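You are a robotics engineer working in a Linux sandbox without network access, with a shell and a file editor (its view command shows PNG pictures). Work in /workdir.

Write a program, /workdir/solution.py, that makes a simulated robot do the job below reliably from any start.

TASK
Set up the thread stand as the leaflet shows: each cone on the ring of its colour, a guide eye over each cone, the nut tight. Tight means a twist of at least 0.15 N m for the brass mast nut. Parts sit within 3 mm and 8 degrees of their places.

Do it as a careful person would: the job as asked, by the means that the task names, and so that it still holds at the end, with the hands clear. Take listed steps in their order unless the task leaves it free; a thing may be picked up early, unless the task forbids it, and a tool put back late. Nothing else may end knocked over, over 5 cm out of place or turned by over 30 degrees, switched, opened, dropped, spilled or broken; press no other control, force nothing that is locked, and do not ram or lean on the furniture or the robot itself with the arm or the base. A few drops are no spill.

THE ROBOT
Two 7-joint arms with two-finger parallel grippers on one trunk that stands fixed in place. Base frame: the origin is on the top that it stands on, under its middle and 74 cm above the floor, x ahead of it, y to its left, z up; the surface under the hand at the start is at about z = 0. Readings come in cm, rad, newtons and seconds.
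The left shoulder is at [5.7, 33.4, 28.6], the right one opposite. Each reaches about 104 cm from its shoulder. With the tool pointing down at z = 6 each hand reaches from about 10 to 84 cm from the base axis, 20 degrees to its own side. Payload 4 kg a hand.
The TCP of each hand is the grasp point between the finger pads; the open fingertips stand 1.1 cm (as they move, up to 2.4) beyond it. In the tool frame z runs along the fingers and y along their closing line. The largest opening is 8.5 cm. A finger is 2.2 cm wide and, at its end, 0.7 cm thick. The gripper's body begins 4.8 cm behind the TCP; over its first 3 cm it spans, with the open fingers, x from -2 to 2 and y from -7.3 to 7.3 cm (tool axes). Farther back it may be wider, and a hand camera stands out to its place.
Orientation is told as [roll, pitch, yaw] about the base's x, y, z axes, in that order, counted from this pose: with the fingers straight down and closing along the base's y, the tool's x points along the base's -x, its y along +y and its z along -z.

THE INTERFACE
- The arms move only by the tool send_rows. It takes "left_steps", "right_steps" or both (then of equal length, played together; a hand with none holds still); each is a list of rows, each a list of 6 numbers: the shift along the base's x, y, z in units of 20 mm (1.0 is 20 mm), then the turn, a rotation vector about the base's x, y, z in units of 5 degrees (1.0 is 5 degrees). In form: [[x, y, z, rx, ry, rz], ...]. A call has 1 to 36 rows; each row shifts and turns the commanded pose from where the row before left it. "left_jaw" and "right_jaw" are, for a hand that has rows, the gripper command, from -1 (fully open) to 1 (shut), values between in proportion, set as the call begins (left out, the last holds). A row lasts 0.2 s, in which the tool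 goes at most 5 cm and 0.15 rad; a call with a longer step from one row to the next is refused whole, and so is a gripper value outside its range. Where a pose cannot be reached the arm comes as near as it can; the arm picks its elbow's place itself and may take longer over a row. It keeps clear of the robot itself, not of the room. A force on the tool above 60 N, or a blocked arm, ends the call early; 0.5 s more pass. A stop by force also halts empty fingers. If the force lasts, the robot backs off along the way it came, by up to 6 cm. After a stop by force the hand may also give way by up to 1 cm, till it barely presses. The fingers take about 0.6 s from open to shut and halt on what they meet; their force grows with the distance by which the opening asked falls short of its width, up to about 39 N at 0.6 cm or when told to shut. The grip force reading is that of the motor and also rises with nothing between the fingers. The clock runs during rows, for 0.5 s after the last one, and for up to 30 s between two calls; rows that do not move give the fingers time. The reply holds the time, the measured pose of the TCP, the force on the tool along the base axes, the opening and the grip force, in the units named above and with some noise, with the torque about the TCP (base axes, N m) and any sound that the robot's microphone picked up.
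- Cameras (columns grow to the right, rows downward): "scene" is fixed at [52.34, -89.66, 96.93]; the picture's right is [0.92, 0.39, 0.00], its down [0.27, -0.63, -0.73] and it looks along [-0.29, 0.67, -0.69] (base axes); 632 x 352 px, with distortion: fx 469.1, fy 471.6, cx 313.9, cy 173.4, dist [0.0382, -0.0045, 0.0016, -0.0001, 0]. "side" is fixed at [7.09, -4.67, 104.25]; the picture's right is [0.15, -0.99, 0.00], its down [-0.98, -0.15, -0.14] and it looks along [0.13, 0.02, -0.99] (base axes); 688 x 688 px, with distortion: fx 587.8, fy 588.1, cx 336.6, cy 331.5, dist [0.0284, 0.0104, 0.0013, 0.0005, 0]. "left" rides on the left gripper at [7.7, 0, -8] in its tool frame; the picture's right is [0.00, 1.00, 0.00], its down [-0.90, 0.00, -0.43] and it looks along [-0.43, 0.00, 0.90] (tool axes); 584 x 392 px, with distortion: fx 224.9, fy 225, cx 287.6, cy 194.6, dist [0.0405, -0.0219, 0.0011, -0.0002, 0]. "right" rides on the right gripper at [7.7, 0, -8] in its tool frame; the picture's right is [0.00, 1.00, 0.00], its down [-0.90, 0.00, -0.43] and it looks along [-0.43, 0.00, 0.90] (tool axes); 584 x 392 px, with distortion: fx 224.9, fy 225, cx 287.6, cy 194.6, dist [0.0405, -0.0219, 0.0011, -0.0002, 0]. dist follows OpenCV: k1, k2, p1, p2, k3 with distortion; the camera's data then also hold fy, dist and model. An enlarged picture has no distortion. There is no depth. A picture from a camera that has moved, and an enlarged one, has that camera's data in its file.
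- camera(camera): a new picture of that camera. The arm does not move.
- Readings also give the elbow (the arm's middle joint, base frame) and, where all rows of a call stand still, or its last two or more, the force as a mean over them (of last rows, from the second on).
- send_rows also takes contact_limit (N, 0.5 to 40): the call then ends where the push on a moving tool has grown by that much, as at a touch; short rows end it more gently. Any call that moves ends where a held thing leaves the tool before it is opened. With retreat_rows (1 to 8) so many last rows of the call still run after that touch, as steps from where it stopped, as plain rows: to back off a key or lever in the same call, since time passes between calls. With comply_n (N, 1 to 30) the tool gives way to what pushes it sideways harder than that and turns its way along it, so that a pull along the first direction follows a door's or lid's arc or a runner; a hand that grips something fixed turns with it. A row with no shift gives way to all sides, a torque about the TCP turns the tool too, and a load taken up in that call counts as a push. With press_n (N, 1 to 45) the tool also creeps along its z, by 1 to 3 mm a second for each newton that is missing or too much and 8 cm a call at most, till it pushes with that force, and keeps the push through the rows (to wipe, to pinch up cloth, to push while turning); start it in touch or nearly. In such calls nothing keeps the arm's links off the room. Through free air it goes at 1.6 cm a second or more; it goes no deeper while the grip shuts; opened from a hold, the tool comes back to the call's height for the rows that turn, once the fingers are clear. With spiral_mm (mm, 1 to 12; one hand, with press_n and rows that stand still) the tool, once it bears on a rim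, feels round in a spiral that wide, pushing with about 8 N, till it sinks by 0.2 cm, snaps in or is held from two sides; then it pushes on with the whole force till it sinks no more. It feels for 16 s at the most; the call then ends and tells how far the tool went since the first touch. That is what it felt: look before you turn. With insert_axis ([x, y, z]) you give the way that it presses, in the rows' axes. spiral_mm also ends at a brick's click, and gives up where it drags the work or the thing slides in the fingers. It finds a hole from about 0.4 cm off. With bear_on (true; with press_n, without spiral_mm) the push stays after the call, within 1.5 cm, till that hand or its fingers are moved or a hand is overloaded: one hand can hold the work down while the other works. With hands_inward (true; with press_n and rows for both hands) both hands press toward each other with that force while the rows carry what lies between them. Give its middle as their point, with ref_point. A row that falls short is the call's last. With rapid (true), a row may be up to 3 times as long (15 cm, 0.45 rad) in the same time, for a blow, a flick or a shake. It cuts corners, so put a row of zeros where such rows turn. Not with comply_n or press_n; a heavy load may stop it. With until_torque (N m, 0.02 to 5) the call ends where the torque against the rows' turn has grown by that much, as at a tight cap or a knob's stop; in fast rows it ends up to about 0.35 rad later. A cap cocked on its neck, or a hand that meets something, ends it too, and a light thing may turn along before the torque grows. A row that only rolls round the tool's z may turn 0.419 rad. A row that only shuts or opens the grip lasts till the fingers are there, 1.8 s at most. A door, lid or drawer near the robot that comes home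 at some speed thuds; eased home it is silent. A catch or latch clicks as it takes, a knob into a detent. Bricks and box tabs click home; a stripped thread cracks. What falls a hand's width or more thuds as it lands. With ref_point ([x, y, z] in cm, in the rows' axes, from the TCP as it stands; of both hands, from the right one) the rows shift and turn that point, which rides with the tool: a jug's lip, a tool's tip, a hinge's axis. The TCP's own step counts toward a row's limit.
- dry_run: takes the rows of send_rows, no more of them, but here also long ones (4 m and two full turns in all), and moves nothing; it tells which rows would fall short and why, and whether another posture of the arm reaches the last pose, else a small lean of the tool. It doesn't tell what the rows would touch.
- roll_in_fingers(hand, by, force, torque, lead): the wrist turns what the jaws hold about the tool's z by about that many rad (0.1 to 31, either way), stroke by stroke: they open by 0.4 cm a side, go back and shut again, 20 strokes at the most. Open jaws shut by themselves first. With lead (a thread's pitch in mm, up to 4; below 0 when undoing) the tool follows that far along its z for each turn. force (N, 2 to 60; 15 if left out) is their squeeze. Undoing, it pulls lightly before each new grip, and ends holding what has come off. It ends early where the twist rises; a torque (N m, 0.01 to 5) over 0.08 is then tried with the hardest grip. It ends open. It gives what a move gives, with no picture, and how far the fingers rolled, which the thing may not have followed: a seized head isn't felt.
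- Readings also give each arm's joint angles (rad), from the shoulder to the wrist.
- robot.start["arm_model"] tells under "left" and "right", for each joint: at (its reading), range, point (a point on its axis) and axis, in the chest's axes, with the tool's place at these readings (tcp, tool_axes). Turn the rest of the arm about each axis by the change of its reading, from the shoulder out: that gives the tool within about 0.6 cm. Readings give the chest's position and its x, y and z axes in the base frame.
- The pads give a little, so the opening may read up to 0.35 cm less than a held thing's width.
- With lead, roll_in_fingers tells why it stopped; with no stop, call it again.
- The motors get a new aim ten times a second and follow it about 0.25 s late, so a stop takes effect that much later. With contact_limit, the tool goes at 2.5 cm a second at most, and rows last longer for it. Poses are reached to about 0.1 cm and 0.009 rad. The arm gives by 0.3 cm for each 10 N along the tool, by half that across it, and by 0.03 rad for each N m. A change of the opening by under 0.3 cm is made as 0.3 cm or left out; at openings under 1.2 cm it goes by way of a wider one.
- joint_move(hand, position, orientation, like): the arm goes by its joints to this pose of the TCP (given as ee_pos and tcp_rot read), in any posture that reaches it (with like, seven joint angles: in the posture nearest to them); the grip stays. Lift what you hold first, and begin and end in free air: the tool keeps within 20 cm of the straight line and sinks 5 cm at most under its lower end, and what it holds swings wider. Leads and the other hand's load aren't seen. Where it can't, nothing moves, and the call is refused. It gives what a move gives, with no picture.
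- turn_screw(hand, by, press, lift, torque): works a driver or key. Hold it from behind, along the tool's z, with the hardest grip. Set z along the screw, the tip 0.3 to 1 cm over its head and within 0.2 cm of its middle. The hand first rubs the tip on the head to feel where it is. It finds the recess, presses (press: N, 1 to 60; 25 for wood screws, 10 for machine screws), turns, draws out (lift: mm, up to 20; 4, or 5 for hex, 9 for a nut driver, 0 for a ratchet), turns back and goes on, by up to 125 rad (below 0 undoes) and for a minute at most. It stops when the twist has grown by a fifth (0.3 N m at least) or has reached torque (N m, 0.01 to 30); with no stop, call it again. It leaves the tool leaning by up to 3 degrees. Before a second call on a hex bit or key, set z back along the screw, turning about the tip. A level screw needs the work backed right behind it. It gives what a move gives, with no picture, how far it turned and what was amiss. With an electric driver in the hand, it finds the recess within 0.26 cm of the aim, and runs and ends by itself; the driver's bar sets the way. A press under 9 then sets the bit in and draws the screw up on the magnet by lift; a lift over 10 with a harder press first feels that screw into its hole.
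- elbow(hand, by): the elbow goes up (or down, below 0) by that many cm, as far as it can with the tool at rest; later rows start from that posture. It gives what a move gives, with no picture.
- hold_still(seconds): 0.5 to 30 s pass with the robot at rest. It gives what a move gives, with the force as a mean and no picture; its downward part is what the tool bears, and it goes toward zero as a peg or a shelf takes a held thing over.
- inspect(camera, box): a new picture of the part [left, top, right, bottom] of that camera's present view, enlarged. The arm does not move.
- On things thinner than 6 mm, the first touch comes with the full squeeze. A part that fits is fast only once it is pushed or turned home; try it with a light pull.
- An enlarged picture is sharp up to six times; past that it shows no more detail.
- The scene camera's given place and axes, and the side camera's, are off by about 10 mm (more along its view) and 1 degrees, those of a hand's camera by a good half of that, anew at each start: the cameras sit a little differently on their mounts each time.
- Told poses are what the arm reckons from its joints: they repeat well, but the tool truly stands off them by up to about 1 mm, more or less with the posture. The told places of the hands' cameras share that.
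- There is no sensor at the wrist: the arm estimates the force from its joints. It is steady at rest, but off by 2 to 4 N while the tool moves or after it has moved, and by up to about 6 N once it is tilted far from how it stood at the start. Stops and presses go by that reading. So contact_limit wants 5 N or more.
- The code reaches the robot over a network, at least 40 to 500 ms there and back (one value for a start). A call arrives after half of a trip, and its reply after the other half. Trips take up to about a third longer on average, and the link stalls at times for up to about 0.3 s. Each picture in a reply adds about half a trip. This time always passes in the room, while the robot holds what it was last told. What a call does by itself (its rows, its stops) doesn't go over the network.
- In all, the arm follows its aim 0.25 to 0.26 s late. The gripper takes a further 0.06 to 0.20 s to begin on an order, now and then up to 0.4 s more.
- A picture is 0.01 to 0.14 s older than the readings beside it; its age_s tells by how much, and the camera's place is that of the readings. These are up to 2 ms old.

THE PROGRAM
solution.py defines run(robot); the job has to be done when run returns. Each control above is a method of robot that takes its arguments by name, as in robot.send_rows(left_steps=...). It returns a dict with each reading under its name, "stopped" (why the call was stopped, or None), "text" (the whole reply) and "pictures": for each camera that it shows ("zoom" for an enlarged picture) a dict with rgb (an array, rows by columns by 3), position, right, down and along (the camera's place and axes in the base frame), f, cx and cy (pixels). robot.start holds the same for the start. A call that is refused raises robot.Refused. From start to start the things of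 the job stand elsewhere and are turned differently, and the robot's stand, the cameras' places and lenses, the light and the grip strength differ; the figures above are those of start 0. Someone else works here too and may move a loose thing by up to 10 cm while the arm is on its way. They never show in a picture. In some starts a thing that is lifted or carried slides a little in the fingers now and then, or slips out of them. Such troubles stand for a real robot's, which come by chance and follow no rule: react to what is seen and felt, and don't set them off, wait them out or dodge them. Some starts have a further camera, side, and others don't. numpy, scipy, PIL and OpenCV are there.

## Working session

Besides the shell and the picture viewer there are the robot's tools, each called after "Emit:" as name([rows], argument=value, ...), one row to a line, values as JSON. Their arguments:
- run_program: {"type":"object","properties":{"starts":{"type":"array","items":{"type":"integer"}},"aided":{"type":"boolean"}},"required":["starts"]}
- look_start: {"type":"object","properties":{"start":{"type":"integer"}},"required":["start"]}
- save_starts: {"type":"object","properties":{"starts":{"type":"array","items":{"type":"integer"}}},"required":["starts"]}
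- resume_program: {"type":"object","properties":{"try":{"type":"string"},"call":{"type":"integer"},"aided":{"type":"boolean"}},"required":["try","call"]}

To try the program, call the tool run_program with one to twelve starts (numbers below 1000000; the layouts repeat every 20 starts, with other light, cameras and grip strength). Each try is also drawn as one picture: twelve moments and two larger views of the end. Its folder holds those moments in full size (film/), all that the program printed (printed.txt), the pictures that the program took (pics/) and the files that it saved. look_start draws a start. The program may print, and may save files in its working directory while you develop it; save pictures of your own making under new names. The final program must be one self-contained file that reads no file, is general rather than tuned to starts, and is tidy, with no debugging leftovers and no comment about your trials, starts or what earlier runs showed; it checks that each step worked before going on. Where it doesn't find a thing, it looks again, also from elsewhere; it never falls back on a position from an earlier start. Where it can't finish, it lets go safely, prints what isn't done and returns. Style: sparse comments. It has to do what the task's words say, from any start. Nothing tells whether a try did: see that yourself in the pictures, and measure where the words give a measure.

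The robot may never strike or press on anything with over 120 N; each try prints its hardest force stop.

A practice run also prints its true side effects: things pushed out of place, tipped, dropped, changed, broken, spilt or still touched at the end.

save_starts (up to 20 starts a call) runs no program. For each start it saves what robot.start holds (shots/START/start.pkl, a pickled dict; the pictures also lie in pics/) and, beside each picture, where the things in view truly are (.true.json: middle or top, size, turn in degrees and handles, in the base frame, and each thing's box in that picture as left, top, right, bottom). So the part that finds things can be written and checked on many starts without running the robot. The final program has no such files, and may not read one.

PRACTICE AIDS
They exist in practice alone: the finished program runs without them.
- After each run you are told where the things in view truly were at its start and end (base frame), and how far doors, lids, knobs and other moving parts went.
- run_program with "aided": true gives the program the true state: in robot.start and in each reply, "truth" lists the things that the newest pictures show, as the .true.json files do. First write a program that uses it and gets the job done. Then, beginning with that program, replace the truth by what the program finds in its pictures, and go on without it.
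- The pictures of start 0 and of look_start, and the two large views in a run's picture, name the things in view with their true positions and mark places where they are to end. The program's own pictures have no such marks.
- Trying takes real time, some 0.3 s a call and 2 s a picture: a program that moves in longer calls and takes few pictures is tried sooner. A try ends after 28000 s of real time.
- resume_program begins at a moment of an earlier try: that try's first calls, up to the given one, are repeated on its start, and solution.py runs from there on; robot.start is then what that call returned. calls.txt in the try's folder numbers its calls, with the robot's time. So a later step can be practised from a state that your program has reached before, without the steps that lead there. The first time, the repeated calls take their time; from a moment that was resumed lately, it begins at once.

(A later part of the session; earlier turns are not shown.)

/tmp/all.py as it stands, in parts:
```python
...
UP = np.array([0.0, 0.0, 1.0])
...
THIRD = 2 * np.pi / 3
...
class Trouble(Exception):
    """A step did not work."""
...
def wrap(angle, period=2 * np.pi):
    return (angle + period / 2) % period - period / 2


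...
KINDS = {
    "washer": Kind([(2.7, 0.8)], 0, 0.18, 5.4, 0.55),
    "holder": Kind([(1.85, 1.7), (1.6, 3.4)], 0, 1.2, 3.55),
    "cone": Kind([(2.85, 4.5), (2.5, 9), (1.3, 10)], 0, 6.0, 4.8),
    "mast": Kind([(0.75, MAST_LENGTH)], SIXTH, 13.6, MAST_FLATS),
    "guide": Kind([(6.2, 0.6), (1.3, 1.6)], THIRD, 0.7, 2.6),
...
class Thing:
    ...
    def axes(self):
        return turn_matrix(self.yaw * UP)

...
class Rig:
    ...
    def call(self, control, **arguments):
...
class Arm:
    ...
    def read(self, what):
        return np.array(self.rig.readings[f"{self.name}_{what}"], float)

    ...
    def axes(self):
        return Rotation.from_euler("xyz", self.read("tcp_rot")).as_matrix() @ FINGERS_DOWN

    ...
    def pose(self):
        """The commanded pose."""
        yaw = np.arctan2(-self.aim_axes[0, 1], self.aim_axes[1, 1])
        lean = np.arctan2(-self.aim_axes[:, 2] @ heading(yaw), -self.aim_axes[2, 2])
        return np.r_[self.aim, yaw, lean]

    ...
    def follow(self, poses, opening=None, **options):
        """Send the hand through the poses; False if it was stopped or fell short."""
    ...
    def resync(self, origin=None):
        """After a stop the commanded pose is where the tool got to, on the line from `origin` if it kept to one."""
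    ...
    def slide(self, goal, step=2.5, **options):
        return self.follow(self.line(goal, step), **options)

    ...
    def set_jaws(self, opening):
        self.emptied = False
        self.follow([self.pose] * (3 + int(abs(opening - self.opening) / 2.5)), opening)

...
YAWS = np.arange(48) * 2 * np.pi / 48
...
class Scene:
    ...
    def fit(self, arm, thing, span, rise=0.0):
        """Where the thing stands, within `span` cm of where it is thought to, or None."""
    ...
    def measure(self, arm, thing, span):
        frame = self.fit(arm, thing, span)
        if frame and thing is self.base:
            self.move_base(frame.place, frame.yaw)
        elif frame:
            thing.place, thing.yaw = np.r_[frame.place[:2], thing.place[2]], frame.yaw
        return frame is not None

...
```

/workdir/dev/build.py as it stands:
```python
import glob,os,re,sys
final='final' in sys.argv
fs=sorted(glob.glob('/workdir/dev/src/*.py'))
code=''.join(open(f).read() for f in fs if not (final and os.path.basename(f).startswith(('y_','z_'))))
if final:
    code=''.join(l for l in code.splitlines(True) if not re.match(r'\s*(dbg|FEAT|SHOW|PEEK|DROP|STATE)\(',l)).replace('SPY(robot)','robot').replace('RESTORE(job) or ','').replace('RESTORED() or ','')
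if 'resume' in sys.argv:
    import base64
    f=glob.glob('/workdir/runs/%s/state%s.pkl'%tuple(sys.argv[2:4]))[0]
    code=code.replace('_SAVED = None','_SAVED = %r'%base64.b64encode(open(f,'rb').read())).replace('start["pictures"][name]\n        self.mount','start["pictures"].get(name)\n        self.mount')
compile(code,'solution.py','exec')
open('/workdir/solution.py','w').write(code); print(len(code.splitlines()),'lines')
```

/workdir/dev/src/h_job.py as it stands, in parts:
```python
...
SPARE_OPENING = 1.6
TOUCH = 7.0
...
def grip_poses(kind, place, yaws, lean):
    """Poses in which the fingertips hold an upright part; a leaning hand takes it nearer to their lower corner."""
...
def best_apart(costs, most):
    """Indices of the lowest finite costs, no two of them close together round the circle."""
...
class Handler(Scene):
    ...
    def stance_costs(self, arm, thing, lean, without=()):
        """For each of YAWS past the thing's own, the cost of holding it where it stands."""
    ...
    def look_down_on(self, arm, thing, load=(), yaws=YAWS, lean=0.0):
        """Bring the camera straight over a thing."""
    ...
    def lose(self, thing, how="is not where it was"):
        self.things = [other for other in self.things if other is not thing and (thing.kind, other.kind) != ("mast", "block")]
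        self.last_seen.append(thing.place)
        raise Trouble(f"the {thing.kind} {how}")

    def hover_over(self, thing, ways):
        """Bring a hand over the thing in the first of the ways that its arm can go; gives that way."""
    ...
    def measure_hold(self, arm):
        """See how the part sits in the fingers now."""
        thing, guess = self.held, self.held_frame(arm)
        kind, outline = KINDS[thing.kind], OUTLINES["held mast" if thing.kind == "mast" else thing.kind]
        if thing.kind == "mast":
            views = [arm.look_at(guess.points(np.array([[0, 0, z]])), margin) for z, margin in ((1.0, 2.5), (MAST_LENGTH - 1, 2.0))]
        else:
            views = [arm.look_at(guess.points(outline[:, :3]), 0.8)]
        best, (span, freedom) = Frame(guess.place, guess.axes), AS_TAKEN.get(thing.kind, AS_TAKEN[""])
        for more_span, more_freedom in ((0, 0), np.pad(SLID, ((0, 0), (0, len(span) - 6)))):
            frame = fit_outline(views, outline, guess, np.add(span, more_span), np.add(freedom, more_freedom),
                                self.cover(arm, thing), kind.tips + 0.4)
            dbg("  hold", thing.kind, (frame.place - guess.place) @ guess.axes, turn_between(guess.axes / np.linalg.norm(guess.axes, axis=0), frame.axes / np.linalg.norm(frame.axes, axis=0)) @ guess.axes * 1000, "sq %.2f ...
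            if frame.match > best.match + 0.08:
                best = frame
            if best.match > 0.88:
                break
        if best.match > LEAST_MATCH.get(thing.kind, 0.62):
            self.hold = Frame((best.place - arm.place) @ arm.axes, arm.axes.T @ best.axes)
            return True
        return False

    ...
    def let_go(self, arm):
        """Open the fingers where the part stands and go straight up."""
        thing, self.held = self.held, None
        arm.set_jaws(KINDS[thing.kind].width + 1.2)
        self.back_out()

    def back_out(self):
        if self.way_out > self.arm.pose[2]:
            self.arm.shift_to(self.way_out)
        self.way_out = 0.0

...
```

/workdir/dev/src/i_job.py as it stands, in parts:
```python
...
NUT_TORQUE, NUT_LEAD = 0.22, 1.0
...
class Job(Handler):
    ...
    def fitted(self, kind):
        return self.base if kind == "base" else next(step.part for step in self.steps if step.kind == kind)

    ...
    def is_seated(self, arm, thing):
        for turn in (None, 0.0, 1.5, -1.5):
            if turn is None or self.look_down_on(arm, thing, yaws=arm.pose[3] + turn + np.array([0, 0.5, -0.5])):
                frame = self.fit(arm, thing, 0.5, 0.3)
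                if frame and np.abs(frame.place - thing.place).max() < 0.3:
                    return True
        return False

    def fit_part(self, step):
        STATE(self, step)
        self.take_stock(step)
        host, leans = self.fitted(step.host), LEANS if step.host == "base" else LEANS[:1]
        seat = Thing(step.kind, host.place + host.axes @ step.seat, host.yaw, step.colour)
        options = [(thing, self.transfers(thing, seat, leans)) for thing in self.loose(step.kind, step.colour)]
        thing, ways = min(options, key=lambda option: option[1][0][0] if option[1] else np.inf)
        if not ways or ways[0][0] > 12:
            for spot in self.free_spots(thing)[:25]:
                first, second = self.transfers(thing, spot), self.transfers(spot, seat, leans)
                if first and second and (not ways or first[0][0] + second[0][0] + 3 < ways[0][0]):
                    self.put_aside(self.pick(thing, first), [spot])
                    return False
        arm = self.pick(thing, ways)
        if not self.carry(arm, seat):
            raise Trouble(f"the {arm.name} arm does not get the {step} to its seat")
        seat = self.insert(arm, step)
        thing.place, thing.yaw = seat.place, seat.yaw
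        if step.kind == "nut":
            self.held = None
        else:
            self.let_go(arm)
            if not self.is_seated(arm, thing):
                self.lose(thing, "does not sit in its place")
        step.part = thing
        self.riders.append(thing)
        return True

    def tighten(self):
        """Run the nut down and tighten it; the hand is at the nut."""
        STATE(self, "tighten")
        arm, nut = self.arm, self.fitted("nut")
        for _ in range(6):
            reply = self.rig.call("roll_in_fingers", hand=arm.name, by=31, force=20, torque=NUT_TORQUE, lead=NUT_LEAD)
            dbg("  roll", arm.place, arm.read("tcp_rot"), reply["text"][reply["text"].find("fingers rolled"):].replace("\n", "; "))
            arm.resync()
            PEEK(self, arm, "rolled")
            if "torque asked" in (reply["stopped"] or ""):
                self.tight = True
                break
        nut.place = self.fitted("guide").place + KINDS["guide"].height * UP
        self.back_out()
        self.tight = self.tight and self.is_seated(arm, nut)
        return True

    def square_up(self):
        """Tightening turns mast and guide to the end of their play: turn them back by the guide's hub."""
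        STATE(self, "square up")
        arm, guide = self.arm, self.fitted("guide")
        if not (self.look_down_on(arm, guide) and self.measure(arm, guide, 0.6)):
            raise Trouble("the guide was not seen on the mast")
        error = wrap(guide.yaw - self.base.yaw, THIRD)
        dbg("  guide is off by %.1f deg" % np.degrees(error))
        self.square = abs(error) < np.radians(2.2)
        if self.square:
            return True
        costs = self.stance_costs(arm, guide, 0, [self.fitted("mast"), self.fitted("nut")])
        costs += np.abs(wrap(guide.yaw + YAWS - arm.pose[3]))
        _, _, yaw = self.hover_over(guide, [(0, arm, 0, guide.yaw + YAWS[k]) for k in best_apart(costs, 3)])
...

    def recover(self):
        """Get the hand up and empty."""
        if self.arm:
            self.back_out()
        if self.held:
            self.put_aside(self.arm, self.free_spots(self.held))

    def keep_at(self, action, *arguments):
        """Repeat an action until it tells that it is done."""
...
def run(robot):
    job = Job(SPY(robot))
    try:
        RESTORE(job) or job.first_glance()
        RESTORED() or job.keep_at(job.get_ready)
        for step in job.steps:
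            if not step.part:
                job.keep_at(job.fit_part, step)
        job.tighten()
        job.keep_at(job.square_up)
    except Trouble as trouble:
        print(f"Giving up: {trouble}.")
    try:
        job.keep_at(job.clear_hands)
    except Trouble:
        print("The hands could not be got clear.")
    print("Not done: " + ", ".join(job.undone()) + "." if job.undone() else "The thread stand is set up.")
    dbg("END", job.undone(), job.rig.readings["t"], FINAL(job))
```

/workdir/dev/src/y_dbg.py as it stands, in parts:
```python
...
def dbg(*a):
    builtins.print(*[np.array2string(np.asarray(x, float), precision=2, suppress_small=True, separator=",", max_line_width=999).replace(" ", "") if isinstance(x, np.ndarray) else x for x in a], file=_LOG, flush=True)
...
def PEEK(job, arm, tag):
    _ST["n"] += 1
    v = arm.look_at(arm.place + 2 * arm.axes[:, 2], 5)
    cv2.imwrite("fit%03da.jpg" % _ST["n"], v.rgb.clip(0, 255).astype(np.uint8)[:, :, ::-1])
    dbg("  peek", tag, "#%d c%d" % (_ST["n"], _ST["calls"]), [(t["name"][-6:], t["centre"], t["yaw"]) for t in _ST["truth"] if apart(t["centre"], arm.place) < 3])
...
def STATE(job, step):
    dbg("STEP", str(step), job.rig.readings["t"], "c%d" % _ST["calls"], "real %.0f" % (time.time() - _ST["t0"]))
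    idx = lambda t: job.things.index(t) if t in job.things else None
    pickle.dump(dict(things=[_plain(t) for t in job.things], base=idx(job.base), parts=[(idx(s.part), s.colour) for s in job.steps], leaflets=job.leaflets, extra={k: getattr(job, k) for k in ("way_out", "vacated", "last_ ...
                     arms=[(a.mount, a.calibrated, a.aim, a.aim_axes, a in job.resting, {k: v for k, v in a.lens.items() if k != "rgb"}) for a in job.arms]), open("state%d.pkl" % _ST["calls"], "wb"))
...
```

View /tmp/a.png

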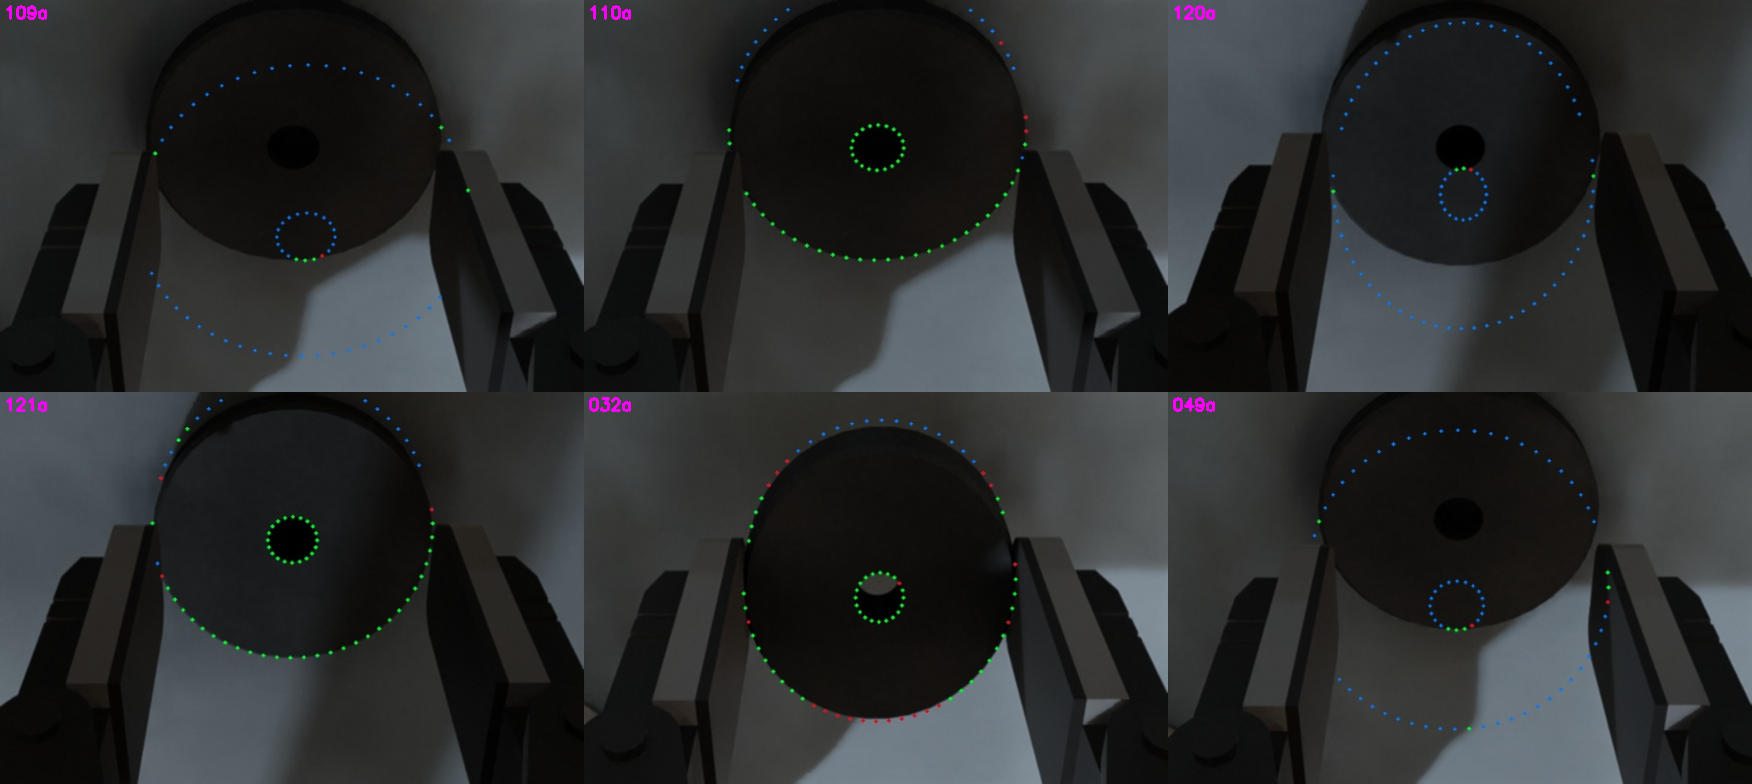

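```bash
cd /workdir; grep -A40 "STEP nut" runs/014_start7/dbg.txt | grep -v "move .*o [0-9.]*  $" | cut -c1-420; grep -A30 "STEP tighten" runs/014_start13/dbg.txt | cut -c1-420; cat dev/src/d_find.py
```

```text
STEP nut 635.2 c397 real 590
pick nut [32.26,3.33,0.] right [0.,217.5] cost 1.2
  fit nut  [32.3,3.32,0.] yaw 0.000 match 1.00 #127 c400 true-err [-0.1, 0.02, 0.03]
  fit nut  [32.31,3.33,0.] yaw 0.000 match 0.99 #128 c403 true-err [-0.09, 0.03, 0.03]
  gripped 2.58 21.2
  fit guide  [27.35,-10.33,17.32] yaw 0.014 match 0.97 #129 c412 true-err [0.65, -1.13, -0.08] -0.2
  hold nut [-0.03,0.,-0.03] [3.15,1.81,-0.] match 0.99 #130 c413 true-err [-0.05, 0.03, 0.01]
  hold nut [0.08,0.02,0.04] [-0.55,2.31,-0.] match 0.97 #131 c416 true-err [-0.09, 0.04, 0.03]
  inserted: short -0.01 F [0.2,-0.5,4.7]
STEP tighten 667.6 c418 real 616
  roll [27.25,-10.37,22.09] [-0.01,0.,1.06] fingers rolled: 15.184; strokes: 6
  peek rolled #132 c420 [('d base', [27.4, -10.3, 2.7], -89.0), ('d mast', [27.4, -10.3, 10.7], -33.0), (' guide', [26.8, -9.1, 18.2], 26.0), ('st nut', [27.4, -10.3, 20.1], -116.0)]
  roll [27.3,-10.24,21.8] [0.,0.01,1.23] fingers rolled: 15.533; strokes: 6
  peek rolled #133 c422 [('d base', [27.4, -10.3, 2.7], -89.0), ('d mast', [27.4, -10.3, 10.7], -34.0), (' guide', [26.8, -9.1, 18.2], 25.0), ('st nut', [27.4, -10.3, 19.8], 78.0)]
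  roll [27.31,-10.29,21.56] [0.,-0.01,-2.18] fingers rolled: 7.418; strokes: 5; stopped: the twist at the wrist rose to the torque asked for
  peek rolled #134 c424 [('d base', [27.4, -10.3, 2.7], -89.0), ('d mast', [27.4, -10.3, 10.7], -33.0), (' guide', [26.7, -9.1, 18.2], 26.0), ('st nut', [27.4, -10.3, 19.7], 14.0)]
  fit nut  [27.33,-10.33,19.] yaw 0.014 match 0.91 #135 c426 true-err [-0.07, -0.03, 0.03]
STEP square up 853.7 c426 real 1113
  fit guide  [27.29,-10.29,17.32] yaw -0.064 match 1.00 #136 c429 true-err [0.59, -1.19, -0.08] 0.3
  guide is off by -5.0 deg
pick guide [27.29,-10.29,17.32] right [0.,228.83] cost 0.0
STEP tighten 535.7 c366 real 528
  roll [17.98,8.77,22.1] [-0.,-0.,-0.69] fingers rolled: 15.882; strokes: 6
  peek rolled #122 c368 [('d base', [17.8, 8.8, 2.7], -90.0), ('d mast', [17.8, 8.8, 10.7], -153.0), (' guide', [19.1, 8.6, 18.2], -95.0), ('st nut', [17.8, 8.8, 20.1], -21.0)]
  roll [17.89,8.96,22.] [-0.02,-0.,-0.69] fingers rolled: 15.708; strokes: 6
  peek rolled #123 c370 [('d base', [17.8, 8.8, 2.7], -90.0), ('d mast', [17.8, 8.8, 10.7], -154.0), (' guide', [19.2, 8.7, 18.2], -95.0), ('st nut', [17.8, 8.8, 19.8], 158.0)]
  roll [17.85,8.91,21.81] [0.01,0.01,1.85] fingers rolled: 6.667; strokes: 5; stopped: the twist at the wrist rose to the torque asked for
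  peek rolled #124 c372 [('d base', [17.8, 8.8, 2.7], -90.0), ('d mast', [17.8, 8.8, 10.7], -155.0), (' guide', [19.1, 8.7, 18.2], -96.0), ('st nut', [17.8, 8.8, 19.7], 154.0)]
    move left [17.85,8.91,27.42,1.85,0.01] miss [0.01,0.03,0.04] [-2.88,-0.82,1.08] F [1.7,-0.1,-0.5] o 3.84  
  fit nut  [17.77,8.67,19.07] yaw -0.009 match 0.89 #125 c374 true-err [-0.03, -0.13, 0.09]
STEP square up 720.7 c374 real 1071
    move left [15.84,16.12,27.47,1.83,0.] miss [-0.04,-0.01,-0.01] [-1.93,-0.52,-1.6] F [1.4,-0.9,-2.3] o 3.84  
  fit guide  [17.8,8.71,17.37] yaw -0.102 match 1.00 #126 c377 true-err [-1.3, 0.01, -0.03] 0.1
  guide is off by -6.2 deg
pick guide [17.8,8.71,17.37] left [0.,106.65] cost 0.0
    move left [17.8,8.71,25.48,1.86,0.] miss [-0.01,-0.05,0.05] [6.71,1.99,-4.33] F [0.5,-0.9,-2.2] o 4.25  
    move left [17.8,8.71,20.48,1.86,0.] miss [-0.02,0.06,-0.] [6.71,1.99,-4.33] F [0.9,1.,-0.2] o 4.25  
    move left [17.79,8.72,20.48,1.86,-0.] miss [0.02,0.05,-0.] [1.44,-2.7,3.53] F [0.7,1.5,-0.7] o 2.55  
    move left [17.8,8.71,20.48,1.95,0.] miss [0.02,0.02,-0.] [-4.64,-1.87,1.] F [0.6,0.1,-1.] o 2.52  
    move left [17.8,8.71,20.48,1.95,0.] miss [0.02,0.02,-0.01] [-3.71,-1.5,0.8] F [0.5,0.1,-1.1] o 4.22  
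    move left [17.8,8.72,25.48,1.95,0.] miss [-0.01,0.,-0.] [-4.82,-1.95,0.64] F [1.9,-1.2,-1.7] o 4.22  
STEP square up 737.2 c384 real 1110
    move left [14.85,15.82,27.47,1.96,0.] miss [0.01,0.02,-0.01] [-4.69,3.47,1.5] F [1.8,-1.8,-0.4] o 4.22  
  fit guide  [17.78,8.71,17.37] yaw -0.043 match 0.99 #127 c387 true-err [-1.32, 0.01, -0.03] 0.5
  guide is off by -2.9 deg
pick guide [17.78,8.71,17.37] left [0.,110.01] cost 0.0
    move left [17.78,8.71,25.48,1.92,0.] miss [-0.07,-0.03,0.02] [4.01,3.6,2.91] F [1.2,0.2,0.1] o 4.22  
    move left [17.78,8.71,20.48,1.92,0.] miss [-0.1,0.04,-0.02] [4.01,3.6,2.91] F [1.9,-0.3,-1.] o 4.22  
    move left [17.76,8.72,20.48,1.92,-0.] miss [0.03,0.01,-0.01] [3.07,3.25,2.33] F [2.,-0.3,-0.4] o 2.55  
    move left [17.78,8.71,20.48,1.96,0.] miss [0.01,0.01,-0.01] [-1.24,-4.84,0.19] F [2.5,-0.2,-0.3] o 2.52  
    move left [17.78,8.71,20.48,1.96,0.] miss [0.01,0.01,-0.02] [-0.69,-4.61,0.16] F [2.5,-0.2,-0.4] o 4.22  
    move left [17.78,8.71,25.48,1.96,0.] miss [0.01,0.01,0.05] [-0.09,-2.2,0.12] F [1.,-1.,-1.5] o 4.22  
# Finding things from afar


def log_colours(view, points):
    return np.log(view.sample(view.project(points)) + 6)


def typical(values):
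    values = values.reshape(-1, values.shape[-1])
    values = values[~np.isnan(values).any(1)]
    return np.median(values, 0) if len(values) else np.full(values.shape[1], np.nan)


def colour_name(tint):
    """The name of a log colour taken relative to a grey."""
    red, green, blue = tint
    if red - green > 0.6 and red - blue > 0.5:
        return "red"
    if min(red, green) - blue > 0.4:
        return "yellow"
    if blue - red > 0.25 and blue - green > 0.2:
        return "blue"
    if green - red > 0.2 and green - blue > 0.15:
        return "green"
    return ""


class Level:
    """A view redrawn from above on the level plane at height z, in log colours."""

    def __init__(self, view, z, cell=0.125):
        corners = view.on_level(np.array([[0, 0], [1, 0], [0, 1], [1, 1]]) * view.size, z)[:, :2]
        span = 1.7 * (view.place[2] - z)
        self.low = np.maximum(corners.min(0), view.place[:2] - span)
        high = np.maximum(np.minimum(corners.max(0), view.place[:2] + span), self.low + 1)
        self.z, self.cell = z, cell
        x, y = (np.arange(a, b, cell) for a, b in zip(self.low, high))
        self.colours = log_colours(view, np.stack(np.broadcast_arrays(x[:, None], y[None, :], z), -1))
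        self.light = self.colours.mean(2)

    def around(self, image, radius, count):
        pad = int(radius / self.cell) + 2
        wide = np.pad(image, pad, constant_values=np.nan)
        rows, columns = image.shape
        steps = np.round(circle([0, 0, 0], radius / self.cell, count)[:, :2]).astype(int) + pad
        return np.stack([wide[i:i + rows, j:j + columns] for i, j in steps])

    def peaks(self, contrasts, spare, least, most=12):
        """Places where all but `spare` of the contrasts exceed `least`, with their scores."""
        contrasts = np.sort(np.nan_to_num(contrasts, nan=-0.1), axis=0)
        score = cv2.GaussianBlur(contrasts[spare:spare + 3].mean(0), (0, 0), 1.0)
        width = int(2.0 / self.cell) | 1
        tops = np.argwhere((score == cv2.dilate(score, np.ones((width, width)))) & (contrasts[spare] > least))
        tops = sorted(tops, key=lambda top: -score[tuple(top)])[:most]
        return [(np.r_[self.low + top * self.cell, self.z], float(score[tuple(top)])) for top in tops]


def ground_colour(view, place, radius):
    return typical(log_colours(view, circle([place[0], place[1], 0], radius, 24)))


def on_foot(top, kind):
    return top - KINDS[kind].height * UP


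def find_washers(view):
    level = Level(view, 0.5, 0.2)
    contrasts = level.around(level.light, 3.3, 16) - level.around(level.light, 2.1, 16)
    for place, score in level.peaks(contrasts, 3, 0.12):
        face = log_colours(view, np.vstack([circle(place, radius) for radius in (1.1, 1.6, 2.1)]))
        tint = typical(face) - ground_colour(view, place, 3.6)
        uneven = np.nanmedian(np.abs(face - typical(face)))
        FEAT("washer", place, score, tint.mean(), np.ptp(tint), tint[0] - tint[2], uneven)
        if -1.3 < tint.mean() < -0.25 and np.ptp(tint) < 0.3 and uneven < 0.12:
            yield Thing("washer", place * [1, 1, 0], score=score)


def find_bored(view, kind, face_radius):
    """Places where a plain top face surrounds a dark bore, with the face's colour relative to the table."""
    level = Level(view, KINDS[kind].height)
    bore = cv2.GaussianBlur(level.light, (0, 0), 1.0)
    for place, score in level.peaks(level.around(level.light, face_radius, 12) - bore, 0, 0.2):
        face = log_colours(view, np.vstack([circle(place, face_radius * share) for share in (0.85, 1.15)]))
        if np.isnan(face).any():
            continue
        rim = log_colours(view, circle(place, 2.2 * face_radius + 0.3)).mean(1)
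        drop = np.nanquantile(typical(face).mean() - np.r_[rim, typical(face).mean()], 0.75)
        yield place, score, typical(face) - ground_colour(view, place, 4.5), float(face.std(0).max()), drop


def find_holders(view):
    for place, score, tint, uneven, drop in find_bored(view, "holder", 0.9):
        FEAT("holder", place, score, tint.mean(), tint[0] - tint[2], tint[1] - tint[2], uneven, drop)
        if score > 0.7 and tint.mean() > 0.15 and 0 < tint[0] - tint[2] < 0.65 and uneven < 0.14 and drop > 0.2:
            yield Thing("holder", on_foot(place, "holder"), score=score)


def find_nuts(view):
    for place, score, tint, uneven, drop in find_bored(view, "nut", 0.75):
        outside = typical(log_colours(view, circle(place, 2.3))) - ground_colour(view, place, 4.5)
        FEAT("nut", place, score, tint.mean(), tint[0] - tint[2], tint[1] - tint[2], uneven, outside[0] - outside[2])
        if tint[0] - tint[2] > 0.7 and tint[1] - tint[2] > 0.5 and uneven < 0.25 and outside[0] - outside[2] < 0.3:
            yield Thing("nut", on_foot(place, "nut"), score=score)


def cone_colour(view, top):
    """The commonest colour of the thread under a cone's white tube, and its share."""
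    white = typical(log_colours(view, circle(top, 1.14)))
    names = [colour_name(tint) for tint in log_colours(view, circle(top - UP, 1.8, 24)) - white]
    colour = max(("green", *RING_COLOURS), key=names.count)
    return colour, names.count(colour) / len(names)


def find_cones(view):
    level = Level(view, KINDS["cone"].height, 0.08)
    pale = level.colours.min(2)
    contrasts = level.around(pale, 1.14, 16) - np.maximum(level.around(pale, 0.75, 16), level.around(pale, 0.3, 16))
    for place, score in level.peaks(contrasts, 2, 0.2):
        colour, share = cone_colour(view, place)
        FEAT("cone", place, score, share)
        if score > 0.35 and share > 0.35:
            yield Thing("cone", on_foot(place, "cone"), colour=colour, score=score)


def find_guides(view):
    level = Level(view, 1.1)
    contrasts = level.around(level.light, 2.0, 16) - level.around(level.light, 0.7, 16)
    yaws = np.radians(np.arange(0, 120, 2.0))
    along = heading(yaws[:, None, None] + THIRD * np.arange(3)[:, None])
    across = np.cross(UP, along)
    for place, _ in level.peaks(contrasts, 7, 0.2):
        best = (0, None, None)
        for dx, dy in product(np.arange(-0.4, 0.5, 0.2), repeat=2):
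            hub = np.array([place[0] + dx, place[1] + dy, 0.45])
            arms = hub + along * np.array([2.6, 3.4, 4.2])[:, None]
            light = [log_colours(view, points).mean(-1) for points in
                     (arms, arms + 0.8 * across, arms - 0.8 * across, hub + PIN_CIRCLE * along + 0.33 * across,
                      hub + PIN_CIRCLE * along - 0.33 * across)]
            dark = np.nan_to_num(np.minimum(light[1], light[2]) - light[0]).mean(2)
            eyes = np.nan_to_num(np.minimum(light[3], light[4]) - light[0][..., 2:])[..., 0]
            scores = np.sort(np.minimum(dark, 0.6) + np.minimum(eyes, 1.5) / 2, axis=1) @ [0.2, 0.6, 0.2]
            scores = np.where(np.median(dark, axis=1) > 0.15, scores, 0)
            best = max(best, (scores.max(), hub, yaws[scores.argmax()]), key=lambda entry: entry[0])
        FEAT("guide", place, best[0])
        if best[0] > 0.55:
            yield Thing("guide", best[1] * [1, 1, 0], best[2], score=best[0])


def find_blocks(view):
    level = Level(view, 0.8, 0.25)
    warm = level.colours[..., 0] - level.colours[..., 2]
    contrasts = level.around(warm, 2.7, 16) - level.around(warm, 5.2, 16)
    sides = heading(np.radians(np.arange(0, 90, 3.0))[:, None, None] + np.arange(4)[:, None] * np.pi / 2)
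    rim = np.array([-2.75, -1.4, 0, 1.4, 2.75])[:, None] * np.cross(UP, sides)
    for place, _ in level.peaks(contrasts, 5, 0.35):
        best = (0, None)
        for dx, dy in product(np.arange(-0.9, 1.0, 0.3), repeat=2):
            middle = place + [dx, dy, 0]
            inner, outer = (log_colours(view, middle + rim + sides * reach) @ [1, 0, -1] for reach in (2.8, 3.8))
            score = np.sort(np.nan_to_num(inner - outer).reshape(len(sides), -1), axis=1)[:, 4:9].mean(1).max()
            best = max(best, (score, middle), key=lambda entry: entry[0])
        if best[1] is None:
            continue
        tint = typical(log_colours(view, circle(best[1], 2.6))) - ground_colour(view, best[1], 5.5)
        FEAT("block", place, best[0], tint[0] - tint[2], tint[0] - tint[1])
        if best[0] > 0.55 and 0.1 < tint[0] - tint[1] < 0.7:
            yield Thing("block", best[1] * [1, 1, 0], score=best[0])


def ring_colour(view, centre):
    white = typical(log_colours(view, circle(centre, 3.8)))
    return colour_name(typical(log_colours(view, circle(centre, 3.1))) - white)


def find_bases(view):
    """A pale disc with three rings; its yaw points to one of the pins."""
    level = Level(view, DISC_TOP, 0.25)
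    pale = level.colours.min(2)
    yaws = np.radians(np.arange(0, 120, 3.0))
    pins = PIN_CIRCLE * heading(yaws[:, None, None] + THIRD * np.arange(3)[:, None])
    for place, _ in level.peaks(level.around(pale, 9.0, 24) - level.around(pale, 10.2, 24), 10, 0.15, 4):
        outside, inside = (log_colours(view, pins + circle(place, radius)).min(-1) for radius in (3.85, 3.0))
        scores = np.clip(np.nan_to_num(outside - inside), -0.4, 0.4).mean((1, 2))
        FEAT("base", place, scores.max())
        if scores.max() > 0.07:
            yield Thing("base", place * [1, 1, 0], yaws[scores.argmax()], score=scores.max())


FINDERS = {"washer": find_washers, "holder": find_holders, "cone": find_cones, "guide": find_guides,
           "nut": find_nuts, "block": find_blocks}


def leaflet_scores(views, guesses):
    """How well a pale board stands out along its outline, for each guess (x, y, yaw) of its lower edge."""
    half, shares = LEAFLET_WIDTH / 2, np.linspace(0.08, 0.92, 6)
    length = np.hypot(LEAFLET_RUN, LEAFLET_HEIGHT)
    slope = np.array([LEAFLET_RUN, 0, LEAFLET_HEIGHT]) / length
    sideways = np.array([0, 1.0, 0])
    edges = [(slope * height + sideways * half * (2 * share - 1), slope * way)
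             for height, way in ((0, -1), (length, 1)) for share in shares]
    edges += [(slope * length * share + sideways * half * way, sideways * way) for way in (-1, 1) for share in shares]
    spots, outward = np.array(edges).transpose(1, 0, 2)
    local = np.stack([spots - 1.2 * outward, spots + 1.6 * outward])
    local[..., 2] = np.maximum(local[..., 2], 0)
    along = heading(guesses[:, 2])[:, None, None]
    points = (np.c_[guesses[:, :2], np.zeros(len(guesses))][:, None, None] + local[..., :1] * along
              + local[..., 1:2] * np.cross(UP, along) + local[..., 2:] * UP)
    total = np.zeros(len(guesses))
    for view in views:
        pale = view.sample(view.project(points), np.log(view.rgb.min(2) + 6))
        contrast = np.clip(np.nan_to_num(pale[:, 0] - pale[:, 1]), -0.4, 0.4)
        facing = np.einsum("nj,nj->n", view.place - points[:, 0, 0], slope[0] * UP - slope[2] * along[:, 0, 0]) > 3
        total += contrast.mean(1) * facing
    return total / 0.4


def find_leaflet(views, near):
    """The middle of the lower edge and the yaw of the leaflet that faces a point."""
    yaws, depths, offsets = np.meshgrid(np.radians(np.arange(-100, 101, 4)), np.arange(12, 46, 1.5), np.arange(-30, 31, 2))
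    yaws, depths, offsets = yaws.ravel(), depths.ravel()[:, None], offsets.ravel()[:, None]
    guesses = np.c_[(near + depths * heading(yaws) + offsets * heading(yaws + np.pi / 2))[:, :2], yaws]
    for shrink in (1, 0.5, 0.25):
        scores = leaflet_scores(views, guesses)
        nudges = np.array(list(product((-1, 0, 1), repeat=3))) * [1, 1, 0.04] * shrink
        guesses = (guesses[np.argsort(-scores)[:30], None] + nudges).reshape(-1, 3)
    scores = leaflet_scores(views, guesses)
    return tuple(guesses[scores.argmax()]), scores.max()
```

```bash
cd /workdir; cp -r dev/src dev/src_v2; python3 - <<'E'
import re
p='dev/src/h_job.py'; s=open(p).read()
s=s.replace("""            if frame.match > best.match + 0.08:
""","""            between_fingers = (guess.place - frame.place) @ guess.axes[:, 2] < kind.height - kind.tips - 0.1
            if between_fingers and frame.match > best.match + 0.08:
""")
open(p,'w').write(s)
p='dev/src/i_job.py'; s=open(p).read()
a=s.index("        if step.kind == \"nut\":\n            self.held = None"); b=s.index("    def recover(self):")
s=s[:a]+'''        if step.kind == "nut":
            self.held = None
            self.screw_down(arm)
        else:
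            self.let_go(arm)
            if not self.is_seated(arm, thing):
                self.lose(thing, "does not sit in its place")
        step.part = thing
        self.riders.append(thing)
        return True

    def reach_for(self, arm, thing):
        """Bring the open fingers round a part on top of the mast; gives the hand's pose there."""
        costs = self.stance_costs(arm, thing, 0, [self.fitted(kind) for kind in ("mast", "guide", "nut")])
        costs += np.abs(wrap(thing.yaw + YAWS - arm.pose[3]))
        _, _, yaw = self.hover_over(thing, [(0, arm, 0, thing.yaw + YAWS[k]) for k in best_apart(costs, 3)])
        grip = grip_poses(thing.kind, thing.place, [yaw], 0)[0]
        if not arm.slide(grip, contact_limit=TOUCH):
            raise Trouble(f"the hand met something on its way to the {thing.kind}")
        return grip

    def screw_down(self, arm):
        """Run the nut down until it takes the torque, and go up; the fingers are round it."""
        STATE(self, "screw down")
        for _ in range(5):
            reply = self.rig.call("roll_in_fingers", hand=arm.name, by=31, force=20, torque=NUT_TORQUE, lead=NUT_LEAD)
            dbg("  roll", arm.place, arm.read("tcp_rot"), reply["text"][reply["text"].find("fingers rolled"):].replace("\\n", "; "))
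            arm.resync()
            PEEK(self, arm, "rolled")
            self.tight = "torque asked" in (reply["stopped"] or "")
            if self.tight:
                break
        self.back_out()

    def confirm_nut(self, step):
        """The nut has to have taken the torque and to sit on the guide; else it is turned on, or fitted anew."""
        STATE(self, "confirm nut")
        if not step.part:
            self.fit_part(step)
            return False
        arm, nut = self.arm, step.part
        nut.place = self.fitted("guide").place + KINDS["guide"].height * UP
        self.tight = self.tight and self.is_seated(arm, nut)
        if self.tight:
            return True
        nut.place = nut.place + 0.35 * UP
        frame = self.look_down_on(arm, nut) and self.fit(arm, nut, 0.6, 0.4)
        if not frame:
            step.part = None
            self.riders.remove(nut)
            self.lose(nut, "is not on the mast")
        nut.place = frame.place
        self.reach_for(arm, nut)
        self.screw_down(arm)
        return False

    def square_up(self):
        """Tightening turns mast and guide to the end of their play: turn them back by the guide's hub."""
        STATE(self, "square up")
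        arm, guide = self.arm, self.fitted("guide")
        if not (self.look_down_on(arm, guide) and self.measure(arm, guide, 0.6)):
            raise Trouble("the guide was not seen on the mast")
        error = wrap(guide.yaw - self.base.yaw, THIRD)
        dbg("  guide is off by %.1f deg" % np.degrees(error))
        self.square = abs(error) < np.radians(2.2)
        if not self.square:
            grip = self.reach_for(arm, guide)
            arm.set_jaws(KINDS["guide"].width - 0.3)
            arm.follow(grip - np.linspace(0, 0.85 * error, 5)[1:, None] * np.eye(5)[3])
            arm.set_jaws(KINDS["guide"].width + SPARE_OPENING)
            self.back_out()
        return self.square

'''+s[b:]
s=s.replace("        job.tighten()\n","        job.keep_at(job.confirm_nut, job.steps[-1])\n")
open(p,'w').write(s)
E
python3 dev/build.py
```

```text
1684 lines
```

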